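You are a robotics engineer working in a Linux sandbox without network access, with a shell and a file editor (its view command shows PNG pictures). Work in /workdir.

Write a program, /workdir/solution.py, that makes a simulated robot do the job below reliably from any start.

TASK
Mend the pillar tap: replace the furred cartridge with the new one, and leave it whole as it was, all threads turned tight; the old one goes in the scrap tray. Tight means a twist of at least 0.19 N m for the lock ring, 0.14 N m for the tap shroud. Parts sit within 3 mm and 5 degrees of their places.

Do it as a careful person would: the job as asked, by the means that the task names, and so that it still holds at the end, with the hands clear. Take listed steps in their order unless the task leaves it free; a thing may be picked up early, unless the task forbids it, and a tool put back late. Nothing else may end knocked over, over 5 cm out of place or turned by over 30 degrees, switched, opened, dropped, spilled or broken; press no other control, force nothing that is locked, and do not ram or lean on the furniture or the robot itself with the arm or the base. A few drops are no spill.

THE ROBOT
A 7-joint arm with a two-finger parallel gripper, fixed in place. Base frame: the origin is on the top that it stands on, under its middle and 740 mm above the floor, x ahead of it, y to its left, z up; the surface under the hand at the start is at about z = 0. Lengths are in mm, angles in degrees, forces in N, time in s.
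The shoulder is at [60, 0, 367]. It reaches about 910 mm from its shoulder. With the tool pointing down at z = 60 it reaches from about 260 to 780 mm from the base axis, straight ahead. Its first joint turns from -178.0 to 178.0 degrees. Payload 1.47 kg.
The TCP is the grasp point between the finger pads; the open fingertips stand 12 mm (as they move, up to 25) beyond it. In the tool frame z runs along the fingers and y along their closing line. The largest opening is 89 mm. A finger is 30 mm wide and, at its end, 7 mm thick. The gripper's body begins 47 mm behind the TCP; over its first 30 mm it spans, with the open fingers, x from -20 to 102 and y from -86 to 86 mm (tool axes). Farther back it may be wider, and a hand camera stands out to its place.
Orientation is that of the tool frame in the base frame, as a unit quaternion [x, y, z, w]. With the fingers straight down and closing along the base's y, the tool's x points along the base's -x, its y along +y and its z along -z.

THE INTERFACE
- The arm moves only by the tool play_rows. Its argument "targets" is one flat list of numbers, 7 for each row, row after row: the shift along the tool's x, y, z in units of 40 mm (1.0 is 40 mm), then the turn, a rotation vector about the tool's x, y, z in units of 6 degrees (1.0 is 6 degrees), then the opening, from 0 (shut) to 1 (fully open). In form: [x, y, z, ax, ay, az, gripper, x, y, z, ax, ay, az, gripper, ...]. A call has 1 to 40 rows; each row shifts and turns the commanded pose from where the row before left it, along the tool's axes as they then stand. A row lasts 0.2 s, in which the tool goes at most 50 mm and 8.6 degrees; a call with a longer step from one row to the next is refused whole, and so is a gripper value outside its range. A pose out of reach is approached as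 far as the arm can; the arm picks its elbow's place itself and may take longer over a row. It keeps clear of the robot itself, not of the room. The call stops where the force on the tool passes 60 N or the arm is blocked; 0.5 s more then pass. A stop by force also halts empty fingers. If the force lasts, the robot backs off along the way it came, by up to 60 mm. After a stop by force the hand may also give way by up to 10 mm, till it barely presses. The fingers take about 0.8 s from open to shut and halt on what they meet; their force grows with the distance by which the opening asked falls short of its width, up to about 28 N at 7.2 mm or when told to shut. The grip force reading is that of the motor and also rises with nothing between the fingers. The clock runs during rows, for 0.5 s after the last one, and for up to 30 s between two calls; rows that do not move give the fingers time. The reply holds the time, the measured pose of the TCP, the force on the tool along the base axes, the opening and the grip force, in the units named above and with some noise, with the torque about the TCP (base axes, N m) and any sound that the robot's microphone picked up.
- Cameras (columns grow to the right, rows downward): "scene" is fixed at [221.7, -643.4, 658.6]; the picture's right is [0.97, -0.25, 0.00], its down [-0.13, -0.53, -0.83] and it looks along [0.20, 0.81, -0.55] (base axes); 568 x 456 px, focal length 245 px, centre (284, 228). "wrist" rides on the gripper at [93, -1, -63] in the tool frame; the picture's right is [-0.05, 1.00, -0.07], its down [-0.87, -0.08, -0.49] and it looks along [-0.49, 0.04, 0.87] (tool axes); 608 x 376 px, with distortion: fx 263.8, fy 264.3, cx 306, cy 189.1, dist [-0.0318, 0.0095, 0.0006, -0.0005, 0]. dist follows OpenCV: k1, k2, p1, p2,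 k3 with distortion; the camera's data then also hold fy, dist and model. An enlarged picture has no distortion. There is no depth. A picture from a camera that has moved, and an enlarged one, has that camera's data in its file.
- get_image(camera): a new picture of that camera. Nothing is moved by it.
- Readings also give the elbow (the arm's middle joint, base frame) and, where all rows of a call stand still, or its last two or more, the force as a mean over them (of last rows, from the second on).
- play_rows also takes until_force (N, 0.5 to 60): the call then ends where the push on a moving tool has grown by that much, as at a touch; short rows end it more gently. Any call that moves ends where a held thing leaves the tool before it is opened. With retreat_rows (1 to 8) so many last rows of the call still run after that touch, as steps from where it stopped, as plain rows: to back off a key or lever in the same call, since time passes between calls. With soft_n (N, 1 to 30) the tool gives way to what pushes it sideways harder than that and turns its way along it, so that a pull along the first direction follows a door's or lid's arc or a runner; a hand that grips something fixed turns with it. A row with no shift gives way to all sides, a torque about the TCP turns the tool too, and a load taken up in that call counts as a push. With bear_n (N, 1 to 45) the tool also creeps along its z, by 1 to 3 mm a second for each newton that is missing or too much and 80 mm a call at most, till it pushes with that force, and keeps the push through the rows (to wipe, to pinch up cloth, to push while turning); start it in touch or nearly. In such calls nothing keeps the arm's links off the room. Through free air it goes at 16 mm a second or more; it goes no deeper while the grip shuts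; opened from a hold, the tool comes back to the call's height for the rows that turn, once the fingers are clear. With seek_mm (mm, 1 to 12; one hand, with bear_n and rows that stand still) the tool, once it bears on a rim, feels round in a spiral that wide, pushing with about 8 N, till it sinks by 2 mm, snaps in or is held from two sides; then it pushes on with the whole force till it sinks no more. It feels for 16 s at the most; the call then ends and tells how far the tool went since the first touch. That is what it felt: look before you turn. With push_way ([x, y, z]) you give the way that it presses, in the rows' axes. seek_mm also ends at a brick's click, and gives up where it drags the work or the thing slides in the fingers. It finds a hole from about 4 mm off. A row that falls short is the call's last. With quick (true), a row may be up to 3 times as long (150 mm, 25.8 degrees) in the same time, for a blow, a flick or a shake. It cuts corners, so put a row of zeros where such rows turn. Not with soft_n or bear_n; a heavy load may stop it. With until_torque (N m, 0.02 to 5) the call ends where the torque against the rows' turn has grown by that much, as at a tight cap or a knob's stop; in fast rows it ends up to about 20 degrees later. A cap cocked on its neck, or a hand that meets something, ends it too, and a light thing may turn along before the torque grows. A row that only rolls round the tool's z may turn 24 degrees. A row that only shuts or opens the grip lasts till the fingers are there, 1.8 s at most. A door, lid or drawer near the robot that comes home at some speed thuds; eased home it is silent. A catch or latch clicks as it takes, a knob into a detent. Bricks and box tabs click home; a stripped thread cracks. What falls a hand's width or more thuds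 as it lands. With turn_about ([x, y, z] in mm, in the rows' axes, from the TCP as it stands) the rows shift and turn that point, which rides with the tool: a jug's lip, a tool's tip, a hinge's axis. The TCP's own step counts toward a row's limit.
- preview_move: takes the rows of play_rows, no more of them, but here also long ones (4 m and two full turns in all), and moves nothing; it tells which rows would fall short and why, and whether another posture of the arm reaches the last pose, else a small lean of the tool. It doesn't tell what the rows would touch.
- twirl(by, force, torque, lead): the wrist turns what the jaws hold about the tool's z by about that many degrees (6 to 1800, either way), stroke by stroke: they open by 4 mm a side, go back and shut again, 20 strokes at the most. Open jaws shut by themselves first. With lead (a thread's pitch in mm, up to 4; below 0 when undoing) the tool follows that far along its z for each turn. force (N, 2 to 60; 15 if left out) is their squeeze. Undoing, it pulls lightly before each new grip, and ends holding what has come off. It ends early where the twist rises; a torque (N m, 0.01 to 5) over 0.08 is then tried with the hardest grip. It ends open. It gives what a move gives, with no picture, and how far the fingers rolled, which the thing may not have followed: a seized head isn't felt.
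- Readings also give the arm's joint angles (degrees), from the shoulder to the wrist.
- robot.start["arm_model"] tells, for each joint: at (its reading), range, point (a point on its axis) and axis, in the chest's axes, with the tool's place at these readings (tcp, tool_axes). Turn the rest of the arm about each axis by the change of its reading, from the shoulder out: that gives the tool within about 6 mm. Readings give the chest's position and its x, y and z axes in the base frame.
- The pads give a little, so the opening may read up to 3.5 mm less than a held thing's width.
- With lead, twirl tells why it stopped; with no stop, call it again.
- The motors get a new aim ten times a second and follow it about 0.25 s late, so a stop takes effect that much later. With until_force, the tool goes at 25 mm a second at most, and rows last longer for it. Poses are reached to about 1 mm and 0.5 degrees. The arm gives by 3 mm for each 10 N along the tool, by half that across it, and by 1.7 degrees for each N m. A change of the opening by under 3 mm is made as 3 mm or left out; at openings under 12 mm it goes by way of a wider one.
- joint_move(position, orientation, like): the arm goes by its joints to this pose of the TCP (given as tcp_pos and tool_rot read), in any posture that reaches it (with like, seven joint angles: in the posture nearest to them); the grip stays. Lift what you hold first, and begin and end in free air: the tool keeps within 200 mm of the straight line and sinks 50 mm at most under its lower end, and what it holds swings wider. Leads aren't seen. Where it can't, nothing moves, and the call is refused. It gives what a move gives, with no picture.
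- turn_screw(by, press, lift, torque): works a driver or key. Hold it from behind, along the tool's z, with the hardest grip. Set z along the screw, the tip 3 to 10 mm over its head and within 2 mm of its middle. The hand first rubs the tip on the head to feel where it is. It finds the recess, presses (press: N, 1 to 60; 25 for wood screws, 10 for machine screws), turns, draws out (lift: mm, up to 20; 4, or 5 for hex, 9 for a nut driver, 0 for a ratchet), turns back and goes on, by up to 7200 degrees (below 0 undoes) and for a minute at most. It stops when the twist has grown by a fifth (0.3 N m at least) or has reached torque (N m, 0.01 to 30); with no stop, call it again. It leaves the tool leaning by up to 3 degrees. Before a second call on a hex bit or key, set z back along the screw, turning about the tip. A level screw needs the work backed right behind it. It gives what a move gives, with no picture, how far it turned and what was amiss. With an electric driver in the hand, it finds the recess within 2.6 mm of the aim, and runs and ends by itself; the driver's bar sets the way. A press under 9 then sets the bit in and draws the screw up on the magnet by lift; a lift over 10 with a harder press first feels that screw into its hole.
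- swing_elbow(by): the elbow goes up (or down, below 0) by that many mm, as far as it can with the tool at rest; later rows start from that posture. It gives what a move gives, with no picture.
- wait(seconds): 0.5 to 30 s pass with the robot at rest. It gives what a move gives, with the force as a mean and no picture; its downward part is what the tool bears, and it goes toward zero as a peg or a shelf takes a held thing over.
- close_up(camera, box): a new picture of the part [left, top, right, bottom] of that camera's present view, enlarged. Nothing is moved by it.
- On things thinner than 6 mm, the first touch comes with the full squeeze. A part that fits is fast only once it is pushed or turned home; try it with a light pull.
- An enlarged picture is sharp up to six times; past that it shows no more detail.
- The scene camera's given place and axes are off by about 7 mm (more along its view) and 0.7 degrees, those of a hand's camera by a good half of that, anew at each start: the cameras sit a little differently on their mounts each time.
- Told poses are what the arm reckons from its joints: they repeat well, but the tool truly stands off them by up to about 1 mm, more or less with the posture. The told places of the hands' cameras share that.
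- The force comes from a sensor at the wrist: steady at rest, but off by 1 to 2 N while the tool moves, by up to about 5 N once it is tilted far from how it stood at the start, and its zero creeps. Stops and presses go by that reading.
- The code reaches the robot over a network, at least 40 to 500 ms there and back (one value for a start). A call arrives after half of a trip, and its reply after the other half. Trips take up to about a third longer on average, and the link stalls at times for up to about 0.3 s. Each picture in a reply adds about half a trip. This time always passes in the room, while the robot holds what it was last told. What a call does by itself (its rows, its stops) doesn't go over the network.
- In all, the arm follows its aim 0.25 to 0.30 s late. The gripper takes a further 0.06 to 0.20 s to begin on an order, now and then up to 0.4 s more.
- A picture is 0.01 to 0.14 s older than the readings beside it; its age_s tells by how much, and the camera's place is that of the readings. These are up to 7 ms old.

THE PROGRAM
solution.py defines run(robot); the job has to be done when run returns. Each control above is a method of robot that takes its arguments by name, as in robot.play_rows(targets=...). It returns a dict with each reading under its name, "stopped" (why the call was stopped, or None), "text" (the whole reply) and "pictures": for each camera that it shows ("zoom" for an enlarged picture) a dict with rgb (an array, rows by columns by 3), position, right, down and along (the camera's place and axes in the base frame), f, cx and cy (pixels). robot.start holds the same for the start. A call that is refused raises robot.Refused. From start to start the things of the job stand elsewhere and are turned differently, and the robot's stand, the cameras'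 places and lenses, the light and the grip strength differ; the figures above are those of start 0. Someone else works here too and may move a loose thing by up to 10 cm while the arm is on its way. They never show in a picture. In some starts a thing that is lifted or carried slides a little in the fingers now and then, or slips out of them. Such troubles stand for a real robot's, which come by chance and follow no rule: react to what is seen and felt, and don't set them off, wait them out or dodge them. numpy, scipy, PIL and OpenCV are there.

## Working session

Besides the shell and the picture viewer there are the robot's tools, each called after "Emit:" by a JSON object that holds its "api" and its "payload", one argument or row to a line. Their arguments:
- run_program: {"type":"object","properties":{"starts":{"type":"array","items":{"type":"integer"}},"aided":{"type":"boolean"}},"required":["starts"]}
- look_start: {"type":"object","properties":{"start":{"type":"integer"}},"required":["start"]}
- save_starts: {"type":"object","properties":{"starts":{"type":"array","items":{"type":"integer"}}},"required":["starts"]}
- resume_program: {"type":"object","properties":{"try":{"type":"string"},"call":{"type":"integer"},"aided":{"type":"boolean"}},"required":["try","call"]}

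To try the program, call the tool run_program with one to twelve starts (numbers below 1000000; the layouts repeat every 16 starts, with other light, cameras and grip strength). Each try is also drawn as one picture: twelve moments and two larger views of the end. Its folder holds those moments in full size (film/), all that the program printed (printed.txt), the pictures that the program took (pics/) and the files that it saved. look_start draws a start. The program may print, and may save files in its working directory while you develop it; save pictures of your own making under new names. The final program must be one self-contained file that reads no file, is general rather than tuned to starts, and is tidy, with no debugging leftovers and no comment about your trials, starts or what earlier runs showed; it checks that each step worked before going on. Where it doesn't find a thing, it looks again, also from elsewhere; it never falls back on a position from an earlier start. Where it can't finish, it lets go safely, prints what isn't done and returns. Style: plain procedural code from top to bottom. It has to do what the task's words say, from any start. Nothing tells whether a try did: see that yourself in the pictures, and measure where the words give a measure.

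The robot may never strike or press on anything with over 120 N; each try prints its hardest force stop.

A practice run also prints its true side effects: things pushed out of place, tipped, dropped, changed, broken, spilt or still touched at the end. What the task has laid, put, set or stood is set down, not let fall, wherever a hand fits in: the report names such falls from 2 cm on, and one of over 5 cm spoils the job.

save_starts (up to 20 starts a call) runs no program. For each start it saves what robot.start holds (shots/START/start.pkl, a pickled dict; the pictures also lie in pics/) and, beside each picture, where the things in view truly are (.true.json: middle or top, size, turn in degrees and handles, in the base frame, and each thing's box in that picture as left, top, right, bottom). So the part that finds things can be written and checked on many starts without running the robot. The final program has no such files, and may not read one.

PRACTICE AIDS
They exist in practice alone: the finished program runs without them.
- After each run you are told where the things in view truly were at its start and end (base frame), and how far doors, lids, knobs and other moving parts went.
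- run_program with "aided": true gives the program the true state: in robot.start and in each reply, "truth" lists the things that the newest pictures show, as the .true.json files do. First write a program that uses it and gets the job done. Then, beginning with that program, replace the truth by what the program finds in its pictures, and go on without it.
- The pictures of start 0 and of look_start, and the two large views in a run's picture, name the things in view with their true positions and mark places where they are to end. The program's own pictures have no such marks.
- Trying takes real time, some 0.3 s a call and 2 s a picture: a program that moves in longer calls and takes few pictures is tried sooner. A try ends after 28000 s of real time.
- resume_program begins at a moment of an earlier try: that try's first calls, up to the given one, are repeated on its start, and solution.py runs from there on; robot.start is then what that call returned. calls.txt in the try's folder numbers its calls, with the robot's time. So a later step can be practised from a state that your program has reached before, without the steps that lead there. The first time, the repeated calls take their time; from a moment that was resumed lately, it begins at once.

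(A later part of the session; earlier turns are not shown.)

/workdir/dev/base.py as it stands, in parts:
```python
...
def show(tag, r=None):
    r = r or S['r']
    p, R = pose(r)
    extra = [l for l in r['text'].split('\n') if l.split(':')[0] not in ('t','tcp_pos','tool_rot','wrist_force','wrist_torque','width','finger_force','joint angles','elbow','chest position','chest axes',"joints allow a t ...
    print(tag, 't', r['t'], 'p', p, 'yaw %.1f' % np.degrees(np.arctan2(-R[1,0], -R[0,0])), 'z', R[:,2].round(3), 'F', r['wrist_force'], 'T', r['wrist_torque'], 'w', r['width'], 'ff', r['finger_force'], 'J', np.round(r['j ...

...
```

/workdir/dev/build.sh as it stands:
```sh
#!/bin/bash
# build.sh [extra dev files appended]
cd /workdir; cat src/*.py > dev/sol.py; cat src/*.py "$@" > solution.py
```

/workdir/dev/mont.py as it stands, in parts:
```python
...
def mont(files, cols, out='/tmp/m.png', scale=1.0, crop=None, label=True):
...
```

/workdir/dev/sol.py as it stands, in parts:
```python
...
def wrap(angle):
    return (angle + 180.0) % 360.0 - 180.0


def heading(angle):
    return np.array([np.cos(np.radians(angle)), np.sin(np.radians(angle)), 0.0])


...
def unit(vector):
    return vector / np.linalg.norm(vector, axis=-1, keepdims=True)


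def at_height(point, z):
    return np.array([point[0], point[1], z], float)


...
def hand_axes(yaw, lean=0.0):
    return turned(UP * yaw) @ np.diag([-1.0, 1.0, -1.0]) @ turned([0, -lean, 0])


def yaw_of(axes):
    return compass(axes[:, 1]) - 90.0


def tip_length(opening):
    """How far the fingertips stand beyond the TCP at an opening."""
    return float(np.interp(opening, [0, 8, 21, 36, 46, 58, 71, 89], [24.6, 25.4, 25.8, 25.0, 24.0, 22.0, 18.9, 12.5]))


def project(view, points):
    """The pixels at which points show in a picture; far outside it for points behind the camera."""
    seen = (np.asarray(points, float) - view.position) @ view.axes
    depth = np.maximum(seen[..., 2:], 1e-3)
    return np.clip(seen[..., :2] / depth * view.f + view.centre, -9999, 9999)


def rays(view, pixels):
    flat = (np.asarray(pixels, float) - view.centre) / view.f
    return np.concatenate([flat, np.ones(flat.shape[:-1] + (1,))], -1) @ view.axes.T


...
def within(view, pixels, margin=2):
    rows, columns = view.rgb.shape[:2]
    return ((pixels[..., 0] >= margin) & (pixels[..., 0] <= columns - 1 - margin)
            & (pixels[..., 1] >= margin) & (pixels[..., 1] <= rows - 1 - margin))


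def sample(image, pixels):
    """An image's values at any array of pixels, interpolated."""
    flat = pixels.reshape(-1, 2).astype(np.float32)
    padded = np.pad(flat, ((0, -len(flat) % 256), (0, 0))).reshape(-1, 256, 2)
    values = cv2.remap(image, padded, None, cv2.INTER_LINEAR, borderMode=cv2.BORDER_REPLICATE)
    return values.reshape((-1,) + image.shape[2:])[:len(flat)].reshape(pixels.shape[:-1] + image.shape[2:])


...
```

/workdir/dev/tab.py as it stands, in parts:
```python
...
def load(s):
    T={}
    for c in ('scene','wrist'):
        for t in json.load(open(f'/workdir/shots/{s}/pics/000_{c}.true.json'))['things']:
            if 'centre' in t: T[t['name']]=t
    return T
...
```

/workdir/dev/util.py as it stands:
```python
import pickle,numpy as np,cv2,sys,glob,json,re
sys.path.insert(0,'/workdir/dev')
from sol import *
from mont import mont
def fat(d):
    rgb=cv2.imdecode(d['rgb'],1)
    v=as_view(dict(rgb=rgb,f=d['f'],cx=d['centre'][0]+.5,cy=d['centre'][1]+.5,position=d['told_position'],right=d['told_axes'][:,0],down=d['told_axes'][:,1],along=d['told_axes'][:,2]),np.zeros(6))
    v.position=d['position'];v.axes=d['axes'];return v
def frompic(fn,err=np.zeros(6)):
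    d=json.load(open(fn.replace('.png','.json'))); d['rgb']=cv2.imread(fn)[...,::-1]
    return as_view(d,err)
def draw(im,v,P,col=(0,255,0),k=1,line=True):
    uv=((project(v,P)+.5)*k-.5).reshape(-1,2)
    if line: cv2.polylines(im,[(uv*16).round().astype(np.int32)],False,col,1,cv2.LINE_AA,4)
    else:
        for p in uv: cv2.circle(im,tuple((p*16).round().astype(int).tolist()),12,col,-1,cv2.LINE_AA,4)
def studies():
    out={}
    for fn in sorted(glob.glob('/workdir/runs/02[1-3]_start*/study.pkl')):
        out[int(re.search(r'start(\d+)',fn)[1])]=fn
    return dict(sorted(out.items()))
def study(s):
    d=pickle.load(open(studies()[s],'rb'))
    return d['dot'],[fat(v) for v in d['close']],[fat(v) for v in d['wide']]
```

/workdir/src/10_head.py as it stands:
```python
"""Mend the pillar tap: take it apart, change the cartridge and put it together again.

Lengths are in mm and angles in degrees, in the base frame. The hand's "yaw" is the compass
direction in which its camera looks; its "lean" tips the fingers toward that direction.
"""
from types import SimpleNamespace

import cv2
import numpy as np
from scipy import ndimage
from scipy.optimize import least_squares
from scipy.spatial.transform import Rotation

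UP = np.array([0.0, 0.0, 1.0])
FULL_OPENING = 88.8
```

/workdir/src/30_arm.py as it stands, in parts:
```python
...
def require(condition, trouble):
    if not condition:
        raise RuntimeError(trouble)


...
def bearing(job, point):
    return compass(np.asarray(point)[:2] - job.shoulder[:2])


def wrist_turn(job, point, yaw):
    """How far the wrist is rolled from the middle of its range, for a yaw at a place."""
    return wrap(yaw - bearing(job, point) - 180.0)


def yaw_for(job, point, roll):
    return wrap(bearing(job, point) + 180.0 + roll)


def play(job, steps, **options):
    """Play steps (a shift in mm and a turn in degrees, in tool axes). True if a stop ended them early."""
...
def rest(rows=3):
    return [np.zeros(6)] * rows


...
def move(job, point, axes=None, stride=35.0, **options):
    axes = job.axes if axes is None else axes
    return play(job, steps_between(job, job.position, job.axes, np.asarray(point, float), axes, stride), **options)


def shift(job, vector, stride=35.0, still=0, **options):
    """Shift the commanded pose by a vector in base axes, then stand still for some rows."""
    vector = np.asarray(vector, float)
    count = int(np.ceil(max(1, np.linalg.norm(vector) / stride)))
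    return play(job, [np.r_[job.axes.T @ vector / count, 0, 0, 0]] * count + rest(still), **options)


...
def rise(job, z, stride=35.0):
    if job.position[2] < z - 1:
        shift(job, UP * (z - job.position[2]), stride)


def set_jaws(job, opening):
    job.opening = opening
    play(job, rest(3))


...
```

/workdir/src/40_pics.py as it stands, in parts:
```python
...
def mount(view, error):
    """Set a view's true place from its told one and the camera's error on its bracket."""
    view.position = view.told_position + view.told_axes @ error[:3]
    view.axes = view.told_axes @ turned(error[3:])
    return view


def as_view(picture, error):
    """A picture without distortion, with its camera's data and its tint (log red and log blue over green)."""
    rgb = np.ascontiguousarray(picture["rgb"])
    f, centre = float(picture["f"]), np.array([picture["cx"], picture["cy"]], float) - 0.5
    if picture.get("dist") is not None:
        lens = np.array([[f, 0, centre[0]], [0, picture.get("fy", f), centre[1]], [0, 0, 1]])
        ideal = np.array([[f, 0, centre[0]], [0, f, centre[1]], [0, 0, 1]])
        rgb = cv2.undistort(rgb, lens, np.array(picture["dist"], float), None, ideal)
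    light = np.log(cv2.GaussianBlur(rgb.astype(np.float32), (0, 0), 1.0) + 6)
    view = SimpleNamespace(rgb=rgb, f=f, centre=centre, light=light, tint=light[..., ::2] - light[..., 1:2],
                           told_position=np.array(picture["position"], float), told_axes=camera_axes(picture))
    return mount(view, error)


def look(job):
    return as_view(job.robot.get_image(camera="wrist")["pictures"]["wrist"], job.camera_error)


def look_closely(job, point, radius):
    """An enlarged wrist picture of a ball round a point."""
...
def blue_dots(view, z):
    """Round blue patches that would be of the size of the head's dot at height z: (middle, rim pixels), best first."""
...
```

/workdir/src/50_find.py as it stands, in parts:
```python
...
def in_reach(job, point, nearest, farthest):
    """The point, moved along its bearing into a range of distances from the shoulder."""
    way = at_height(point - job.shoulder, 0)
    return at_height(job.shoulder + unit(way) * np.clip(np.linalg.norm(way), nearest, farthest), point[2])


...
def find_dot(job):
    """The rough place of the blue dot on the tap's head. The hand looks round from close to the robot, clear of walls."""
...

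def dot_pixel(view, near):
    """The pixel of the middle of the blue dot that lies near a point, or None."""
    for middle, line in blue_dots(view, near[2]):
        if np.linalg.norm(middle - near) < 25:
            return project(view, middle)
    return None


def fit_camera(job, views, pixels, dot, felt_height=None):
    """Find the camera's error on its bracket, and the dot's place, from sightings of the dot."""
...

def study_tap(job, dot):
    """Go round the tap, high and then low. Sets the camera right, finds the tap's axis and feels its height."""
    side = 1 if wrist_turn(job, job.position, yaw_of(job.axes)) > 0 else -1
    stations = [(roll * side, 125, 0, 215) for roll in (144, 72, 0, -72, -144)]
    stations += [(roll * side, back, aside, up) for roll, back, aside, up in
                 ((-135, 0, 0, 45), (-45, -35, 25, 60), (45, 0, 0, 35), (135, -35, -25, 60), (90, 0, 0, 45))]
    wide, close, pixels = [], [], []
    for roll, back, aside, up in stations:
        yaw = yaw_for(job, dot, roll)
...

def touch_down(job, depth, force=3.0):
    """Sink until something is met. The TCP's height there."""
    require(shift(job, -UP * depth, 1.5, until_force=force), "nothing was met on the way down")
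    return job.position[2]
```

```bash
cd /workdir && python - <<'E'
p='src/40_pics.py'; s=open(p).read()
s=s.replace('''    view = SimpleNamespace(rgb=rgb, f=f, centre=centre, light=light, tint=light[..., ::2] - light[..., 1:2],
''','''    tint = light[..., ::2] - light[..., 1:2]
    view = SimpleNamespace(rgb=rgb, f=f, centre=centre, light=light, tint=tint, shade=np.dstack([light[..., 1], 2 * tint]),
''')
s+='''

def edge_strength(view, points, across, gap):
    """How plainly a picture changes across edges at given points, from 0 to 1."""
    inner, outer = project(view, points - across * gap), project(view, points + across * gap)
    change = np.linalg.norm(sample(view.shade, inner) - sample(view.shade, outer), axis=-1) * within(view, inner)
    return change / (change + 0.3)


def bar_direction(views, origin, start, end, half_width, flat=False):
    """The compass direction of a rod or flat bar that stands out from an upright axis. Its ends are (radius, height)."""
    def strength(angles, gap):
        ways = np.array([heading(angle) for angle in angles])[:, None]
        radii, heights = np.linspace(start, end, 14).T[..., None]
        line = origin + ways * radii + UP * heights
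        total = 0
        for view in views:
            across = unit(np.cross(line[:, -1:] - line[:, :1], UP if flat else line - view.position))
            left, right = (edge_strength(view, line + across * side, across, gap).mean(1) for side in (half_width, -half_width))
            total = total + np.sqrt(left * right)
        return total

    rough = np.arange(-180.0, 180.0, 1.0)
    fine = rough[strength(rough, 1.0).argmax()] + np.arange(-2, 2, 0.2)
    return fine[strength(fine, 0.6).argmax()]


def lever_direction(job, views, top):
    return bar_direction(views, top, job.scale * np.array([28, -9.5]), job.scale * np.array([55, -7.7]), 3.85 * job.scale)
'''
open(p,'w').write(s)

p='src/50_find.py'; s=open(p).read()
a=s.index("def study_tap")
s=s[:a]+'''def go_round(job, top):
    """Carry the camera round the tap, high up, yielding at each of five stations."""
    side = 1 if wrist_turn(job, job.position, yaw_of(job.axes)) > 0 else -1
    for roll in side * np.array([144, 72, 0, -72, -144]):
        spot = in_reach(job, top - heading(yaw_for(job, top, roll)) * 125 + UP * 215, 270, 635)
        roll = np.clip(roll + wrap(bearing(job, top) - bearing(job, spot)), -160, 160)
        move(job, spot, hand_axes(yaw_for(job, spot, roll)))
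        play(job, rest(1))
        yield look(job)


def study_tap(job):
    """Find the tap's axis, height, size, lever and spout, and set the camera right on the way. Gives the wide pictures."""
    dot = find_dot(job)
    wide, sightings = [], []
    for view in go_round(job, dot):
        wide.append(view)
        dot = sight_dot(job, sightings, dot)
    side = 1 if wrist_turn(job, job.position, yaw_of(job.axes)) > 0 else -1
    for roll, ahead, aside, up in ((135, 0, 0, 45), (45, 35, 25, 60), (-45, 0, 0, 35), (-135, 35, -25, 60), (-90, 0, 0, 45)):
        yaw = yaw_for(job, dot, roll * side)
        move(job, dot + heading(yaw) * ahead + heading(yaw + 90) * aside + UP * up, hand_axes(yaw))
        play(job, rest(1))
        dot = sight_dot(job, sightings, dot)
    require(len(sightings) >= 6, "the tap's head was not seen well enough")
    set_jaws(job, 0)
    job.top = fit_camera(job, sightings, dot, touch_down(job, 40) - tip_length(0))
    rise(job, job.top[2] + 45)

    close = [view for view, _ in sightings]
    ways = np.array([heading(angle) for angle in range(0, 360, 6)])
    job.scale = max(np.arange(0.88, 1.13, 0.004), key=lambda scale: sum(
        edge_strength(view, job.top - UP + ways * 22.42 * scale, ways, 0.5).mean() for view in close))
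    job.foot = job.top - UP * TAP_HEIGHT * job.scale
    job.lever = lever_direction(job, close, job.top)
    job.spout = bar_direction(close, job.foot, job.scale * np.array([45, 96]), job.scale * np.array([105, 95]), 15.4 * job.scale, flat=True)
    return [mount(view, job.camera_error) for view in wide]
'''
a=s.index("def dot_pixel"); b=s.index("def go_round")
s=s[:a]+'''def fit_camera(job, sightings, dot, felt_height=None):
    """Find the camera's error on its bracket, and the dot's place, from sightings (view, pixel) of the dot."""
    def misfit(values):
        gaps = [values[:3] / 4.0, values[3:6] / 0.4]
        for view, pixel in sightings:
            way = unit(rays(mount(view, values[:6]), pixel))
            gaps.append(np.cross(values[6:] - view.position, way) / 0.2)
        if felt_height is not None:
            gaps.append([(values[8] - felt_height) / 0.1])
        return np.concatenate(gaps)

    values = least_squares(misfit, np.r_[job.camera_error, dot], loss="soft_l1", f_scale=2.0).x
    job.camera_error = values[:6]
    for view, _ in sightings:
        mount(view, job.camera_error)
    return values[6:]


def sight_dot(job, sightings, dot):
    """Add a sighting of the dot from where the hand is. Gives the dot's place as it is now known."""
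    view = look_closely(job, dot, 66)
    near = [middle for middle, _ in blue_dots(view, dot[2]) if np.linalg.norm(middle - dot) < 25]
    if near:
        sightings.append((view, project(view, near[0])))
    return fit_camera(job, sightings, dot) if len(sightings) >= 3 else dot


'''+s[b:]
open(p,'w').write(s)

p='src/30_arm.py'; s=open(p).read()
s+='''

def touch_down(job, depth, force=3.0):
    """Sink until something is met. The TCP's height there."""
    require(shift(job, -UP * depth, 1.5, until_force=force), "nothing was met on the way down")
    return job.position[2]
'''
open(p,'w').write(s)
p='src/10_head.py'; s=open(p).read()
s+='''ARM_LENGTH, HAND_LENGTH = 714.0, 247.0
TAP_HEIGHT = 179.6

# The parts' shapes, for a tap of that height. Heights count from a part's foot.
#   seat: how high the foot is in the tap; width: where it is gripped; spare: what shows below the fingertips;
#   sides: (radius, from, to) of its walls; rims: (radius, height, half the arc that shows from above and aside).
SHAPES = {
    "head": dict(seat=145.4, height=34.2, width=47.2, spare=5.0, sides=[(23.6, 2, 30)],
                 rims=[(23.6, 0, 80), (22.42, 33.2, 175), (8.0, 34.2, 175)]),
    "shroud": dict(seat=111.5, height=33.0, width=46.1, spare=8.0, sides=[(23.05, 2, 31)],
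                   rims=[(23.05, 0, 80), (23.05, 33, 175), (9.0, 33, 175)]),
    "lock ring": dict(seat=121.0, height=16.0, width=37.2, spare=3.0, sides=[(18.6, 1, 15)],
                      rims=[(18.6, 0, 80), (18.6, 16, 175), (8.5, 16, 175)]),
    "cartridge": dict(seat=101.0, height=64.0, width=16.0, spare=35.0, sides=[(10.5, 3, 29), (8.0, 36, 44), (3.8, 54, 63)],
                      rims=[(9.5, 0, 80), (10.5, 30, 90), (8.0, 45, 150), (3.5, 64, 175)]),
}
'''
open(p,'w').write(s)
E
cat > src/60_map.py <<'E'


# ---------------------------------------------------------------- the table and what stands on it

def table_grid(job, middle, reach, step):
    offsets = np.arange(-reach, reach + step / 2, step)
    return at_height(middle, job.foot[2]) + np.stack(np.meshgrid(offsets, offsets, 0.0, indexing="ij"), -1)[:, :, 0]


def votes(views, masks, points):
    """In how many of the views each point shows inside that view's mask."""
    total = np.zeros(points.shape[:-1])
    for view, mask in zip(views, masks):
        pixels = project(view, points)
        total += sample(mask.astype(np.float32), pixels) * within(view, pixels)
    return total


def sort_colours(job, view):
    """Mark a wide picture's wood, brass and red, and what is bright enough to be judged."""
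    pixels = project(view, [job.foot + heading(job.lever + angle) * radius
                            for angle in range(-100, 101, 5) for radius in range(90, 220, 10)])
    pixels = pixels[within(view, pixels)]
    wood = np.median(sample(view.tint, pixels), 0)
    view.lit = view.light.max(-1) > np.median(sample(view.light[..., 1], pixels)) - 0.65
    grey = np.median(view.tint[view.lit & (view.tint @ wood < 0.6 * wood @ wood)], 0)
    tint, wood = view.tint - grey, wood - grey
    depth, hue = tint @ wood / (wood @ wood), tint @ unit(wood[::-1] * [-1, 1])
    patches, _ = ndimage.label(view.lit & (np.abs(hue) < 0.05 + 0.035 * depth) & (depth > 0.5) & (depth < 2.0))
    view.wood = (np.bincount(patches.ravel()) > 2500)[patches] & (patches > 0)
    view.brass = (tint[..., 1] < 1.25 * wood[1] - 0.22) & (tint[..., 0] < 0.1 - 0.55 * tint[..., 1])
    view.red = tint[..., 0] > 0.35 - np.minimum(tint[..., 1], 0)


def tap_points(job):
    """Points that fill the tap's base, pillar and spout, and the room under the spout."""
    points = np.mgrid[-126:127:3.0, -126:127:3.0, 2:134:3.0].reshape(3, -1).T
    radius, z = np.linalg.norm(points[:, :2], axis=1), points[:, 2]
    front, side = np.abs(points @ heading(job.lever)), np.abs(points @ heading(job.lever + 90))
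    along, across = points @ heading(job.spout), np.abs(points @ heading(job.spout + 90))
    base = (front < 42) & (side < 57) & (z < 42) | (front < 12) & (side < 77) & (z < 10)
    pillar = (radius < 24.5) & (z < 114) | (radius < 20) & (z < 121) | (radius < 16)
    spout = (along > 0) & (along < 122) & (across < 16.5) & (z < 102)
    return job.foot + points[(base | pillar | spout) & ((z > 90) | (z % 9 == 5))] * job.scale


def find_tray(job, views):
    """Places on the floor of the red tray, well inside its rim, the middle first. None if it does not show."""
    grid = table_grid(job, job.foot, 460, 4.0) + UP * 12
    red = votes(views, [view.red for view in views], grid)
    patches, _ = ndimage.label(ndimage.binary_fill_holes((red > 1.5) & (red > votes(views, [view.wood for view in views], grid))))
    inside = ndimage.distance_transform_edt(patches > 0) * 4.0
    if inside.max() < 26:
        return None
    tray = patches == patches.flat[inside.argmax()]
    places = grid[tray & (inside > 24)]
    return places[np.argsort(np.linalg.norm(places - grid[tray].mean(0), axis=1))] - UP * 8


def brass_places(job, views):
    """Places where something slim and of brass may stand, the likeliest first."""
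    grid, masks = table_grid(job, job.foot, 440, 4.0), [view.brass for view in views]
    score = sum(votes(views, masks, grid + UP * z) for z in (6, 16, 26, 36, 46)) / 5
    score -= 2 * ndimage.uniform_filter(score, 19)
    peaks = (score == ndimage.maximum_filter(score, 11)) & (score > 0.5)
    return grid[peaks][np.argsort(-score[peaks])]


def map_table(job, views):
    """Work out from wide pictures where the table is bare, and what stands in the hand's way."""
    for view in views:
        sort_colours(job, view)
    job.grid = table_grid(job, job.foot, 480, 10.0)
    cells = job.grid[:, :, None] + UP * np.arange(0, 290, 10.0)[:, None]
    wood = votes(views, [view.wood for view in views], cells)
    other = votes(views, [view.lit & ~view.wood for view in views], cells)
    job.bare = ndimage.distance_transform_edt(wood[:, :, 0] > 1.5) * 10.0
    apart = np.linalg.norm(job.grid - job.foot, axis=-1)[..., None]
    lumps, _ = ndimage.label((wood < 0.5) & (other > 1.5) & (apart > 100))
    standing = np.isin(lumps, lumps[:, :, 0]) & (np.bincount(lumps.ravel()) > 60)[lumps] & (lumps > 0)
    job.clutter = np.concatenate([cells[standing], tap_points(job)])
    job.tray = find_tray(job, views)
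    job.brass = brass_places(job, views)
E
dev/build.sh; cat > dev/t.py <<'E'
from util import *
from tab import load
import time
ims=[]
for st in [int(a) for a in sys.argv[1:]]:
    dot,close,wide=study(st); T=load(st); h=T['tap head']
    s=(h['foot_top_z'][1]-T['new cartridge']['foot_top_z'][0])/179.6
    job=SimpleNamespace(top=dot,scale=s,foot=dot-UP*179.6*s); t0=time.time()
    job.lever=lever_direction(job,close,dot)
    job.spout = bar_direction(close, job.foot, job.scale * np.array([45, 96]), job.scale * np.array([105, 95]), 15.4 * job.scale, flat=True)
    map_table(job,wide)
    c=np.array(T['new cartridge']['centre'][:2])
    print(st,round(wrap(job.lever-h['yaw']+90),1),round(wrap(job.spout-job.lever),1),[int(np.linalg.norm(b[:2]-c)) for b in job.brass], None if job.tray is None else (job.tray[0].round(),len(job.tray)),T.get('scrap tray',{}).get('centre'),len(job.clutter),round(time.time()-t0,1))
    H=np.zeros((97,97)); ij=np.round((job.clutter-job.grid[0,0])/10).astype(int); np.maximum.at(H,(ij[:,0],ij[:,1]),job.clutter[:,2]-job.foot[2]+1)
    im=cv2.applyColorMap((H/290*255).astype(np.uint8),cv2.COLORMAP_JET)[...,::-1].copy(); im[H==0]=0; im[(H==0)&(job.bare>0)]=110
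    im=cv2.resize(im,None,fx=3,fy=3,interpolation=0)
    for n,t in T.items():
        p=((np.array(t['centre'][:2])-job.grid[0,0,:2])/10+.5)*3
        box=cv2.boxPoints(((p[1],p[0]),(t['size'][1]*.3,t['size'][0]*.3),-t['yaw']))
        cv2.polylines(im,[box.round().astype(np.int32)],True,(255,255,255))
    ims.append(im)
mont(ims,6,label=sys.argv[1:])
E
python dev/t.py 0 1 2 4 5 6 7 8 11 12 13 19 25 36 42 46 47
```

```text
0 0.2 49.8 [5, 137, 425, 574] (array([657.,  57.,   4.]), 235) [652.0, 56.0, 11.0] 70711 0.3
1 -0.2 50.4 [4, 434] (array([549., 113.,  -2.]), 171) [546.0, 108.0, 6.0] 93862 0.3
2 -0.4 50.6 [3, 442, 299, 315, 136, 421, 368, 404] (array([ 357., -424.,   -6.]), 168) None 89771 0.3
4 0.2 49.8 [5, 4, 3, 0, 235, 222, 325, 347, 339, 336, 437, 472, 443, 368, 302] (array([126., 358.,   3.]), 252) [126.0, 362.0, 10.0] 56123 0.3
5 0.4 50.2 [2, 289, 314, 346, 351, 284] (array([532., 338.,  -5.]), 310) None 89214 0.3
6 -0.4 50.4 [5, 515, 263, 347, 585, 425, 477] (array([659., -22.,   0.]), 176) None 88083 0.3
7 0.4 50.0 [0, 301, 183, 504, 507] (array([578.,  40.,   2.]), 235) [574.0, 40.0, 11.0] 92443 0.3
8 0.4 50.2 [3, 254, 153, 292] (array([724., 186.,  -5.]), 201) None 51193 0.3
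11 0.8 50.2 [7, 293, 393, 183, 183, 403, 315, 313, 259, 387, 450] (array([ 786., -228.,    3.]), 337) None 65704 0.3
12 0.0 50.2 [8, 423, 589, 449] (array([679., 239.,   4.]), 253) None 73213 0.3
13 0.2 50.4 [5, 191, 407, 430, 423, 625] (array([ 689., -107.,   -4.]), 196) None 69487 0.3
19 -0.2 50.4 [6, 6, 361, 393, 305, 308] None None 51263 0.3
25 0.4 50.4 [3, 375] (array([721., 214.,   4.]), 298) None 98595 0.3
36 0.4 49.6 [5, 3, 3, 0, 340, 351, 241, 376, 468, 455, 211] (array([126., 359.,   3.]), 226) None 92711 0.3
42 1.0 49.8 [2, 377, 336, 82, 417, 421, 422, 552, 555, 357, 327] (array([746., 308.,  -3.]), 293) None 70884 0.3
46 0.4 50.0 [5, 332, 329, 358, 436, 378, 166, 369] (array([ 189., -307.,   -1.]), 277) [193.0, -306.0, 7.0] 91638 0.3
47 0.4 50.2 [4, 4, 6, 2, 4, 2, 311] (array([274., 348.,  -1.]), 266) [280.0, 351.0, 7.0] 71974 0.3
```

View /tmp/m.png

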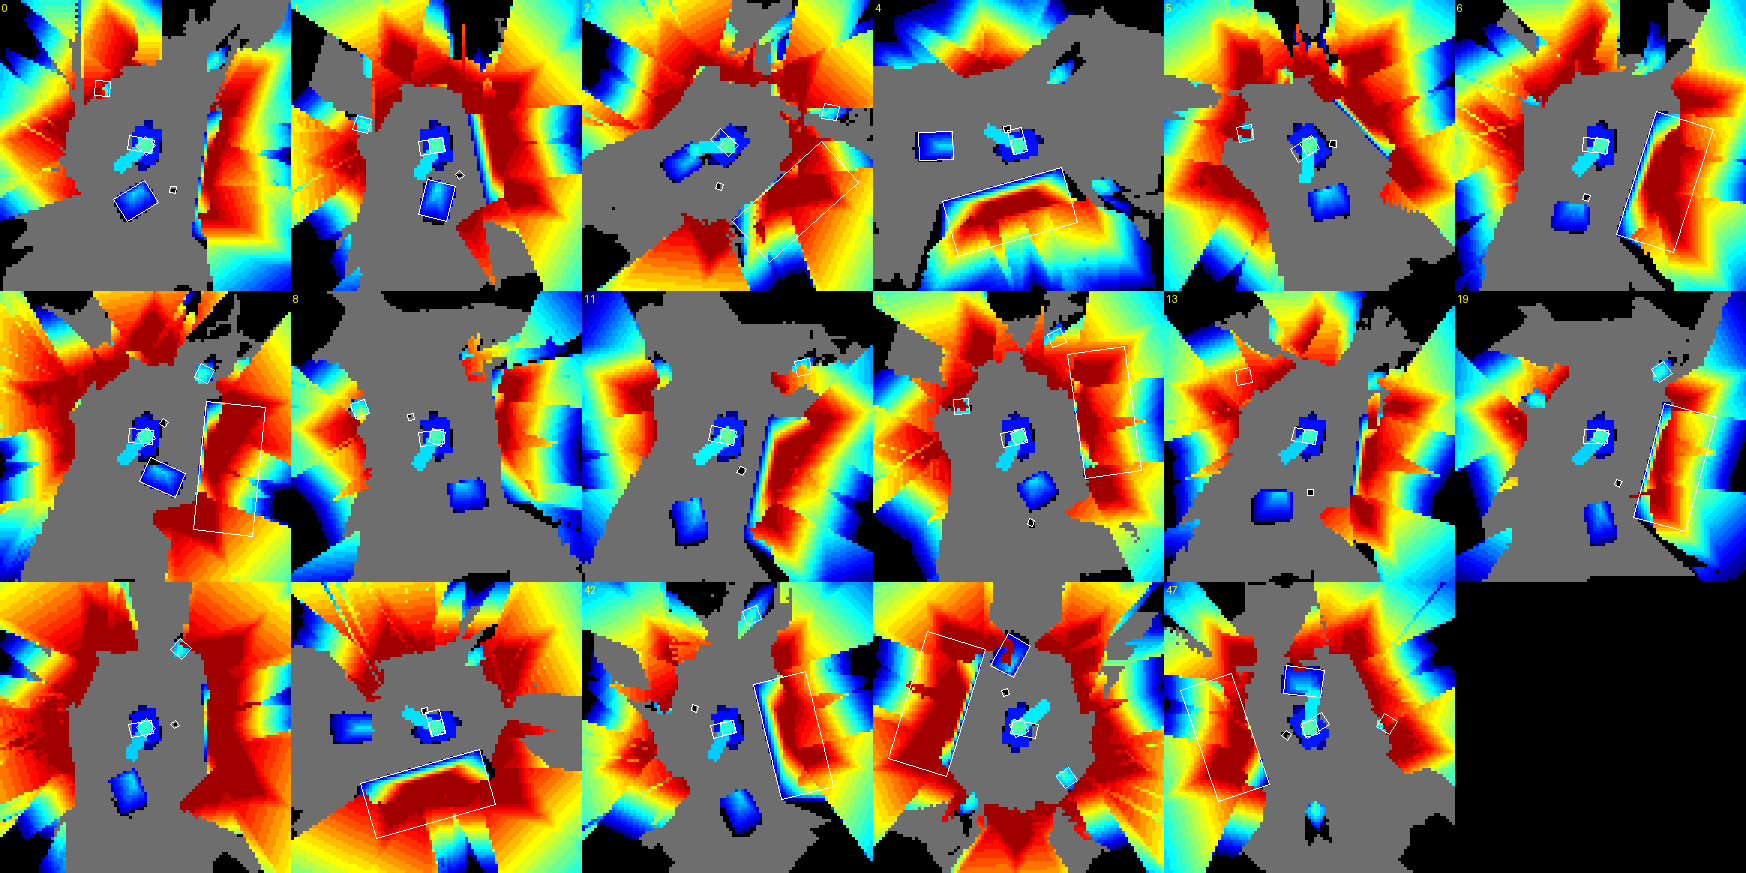

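```bash
cd /workdir && python - <<'E'
p='src/60_map.py'; s=open(p).read()
s=s.replace("view.red = tint[..., 0] > 0.35 - np.minimum(tint[..., 1], 0)","view.red = tint[..., 0] > max(0.36, wood[0] + 0.16) - 0.55 * np.minimum(tint[..., 1], 0)")
a=s.index("    apart = np.linalg.norm(job.grid"); b=s.index("    job.tray =")
s=s[:a]+'''    hull = cv2.convexHull(np.argwhere(job.bare.T > 0).astype(np.int32))
    off_front = (cv2.fillConvexPoly(np.zeros(job.bare.shape), hull, 1) == 0) & ((job.grid - job.foot) @ heading(job.lever) > 0)
    covered = (job.bare < 15) & ~ndimage.binary_dilation(off_front, iterations=4) & (np.linalg.norm(job.grid - job.foot, axis=-1) > 95)
    lumps, _ = ndimage.label((wood < 0.5) & (other > 1.5) & covered[..., None])
    standing = np.isin(lumps, lumps[:, :, :3]) & (np.bincount(lumps.ravel()) > 60)[lumps] & (lumps > 0)
    job.clutter = np.concatenate([cells[standing], tap_points(job)])
'''+s[b:]
s=s.replace("    score -= 2 * ndimage.uniform_filter(score, 19)","    score = ndimage.gaussian_filter(score, 0.8) - 2 * ndimage.uniform_filter(score, 19)")
open(p,'w').write(s)
E
dev/build.sh; python dev/t.py 0 1 2 4 5 6 7 8 11 12 13 19 25 36 42 46 47 | cut -c1-130
```

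```text
0 0.2 49.8 [3, 137, 421] (array([653.,  57.,   4.]), 244) [652.0, 56.0, 11.0] 50115 0.3
1 -0.2 50.4 [1] (array([549., 113.,  -2.]), 276) [546.0, 108.0, 6.0] 72112 0.3
2 -0.4 50.6 [2, 446, 312, 296] (array([ 357., -424.,   -6.]), 202) None 58602 0.3
4 0.2 49.8 [4, 231, 333, 372] (array([126., 358.,   3.]), 253) [126.0, 362.0, 10.0] 45743 0.3
5 0.4 50.2 [2, 288, 341] (array([532., 338.,  -5.]), 314) None 58857 0.3
6 -0.4 50.4 [2, 509] (array([659., -22.,   0.]), 202) None 66310 0.3
7 0.4 50.0 [0, 302] (array([578.,  40.,   2.]), 268) [574.0, 40.0, 11.0] 59673 0.3
8 0.4 50.2 [1, 149] (array([724., 186.,  -5.]), 245) None 37769 0.3
11 0.8 50.2 [1, 404, 319, 293] (array([ 786., -224.,    3.]), 370) None 48926 0.3
12 0.0 50.2 [0, 427] (array([679., 239.,   4.]), 257) None 50879 0.3
13 0.2 50.4 [1, 191, 411] (array([ 689., -111.,   -4.]), 235) None 47515 0.3
19 -0.2 50.4 [2, 364] (array([791.,  94.,   4.]), 253) None 39561 0.3
25 0.4 50.4 [1] (array([721., 214.,   4.]), 322) None 57931 0.3
36 0.4 49.6 [0, 334, 353, 372] (array([126., 359.,   3.]), 239) None 62275 0.3
42 1.0 49.8 [3, 421, 377] (array([746., 308.,  -3.]), 302) None 49312 0.3
46 0.4 50.0 [2, 332] (array([ 189., -307.,   -1.]), 272) [193.0, -306.0, 7.0] 54666 0.3
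47 0.4 50.2 [2, 316] (array([278., 348.,  -1.]), 275) [280.0, 351.0, 7.0] 47580 0.3
```

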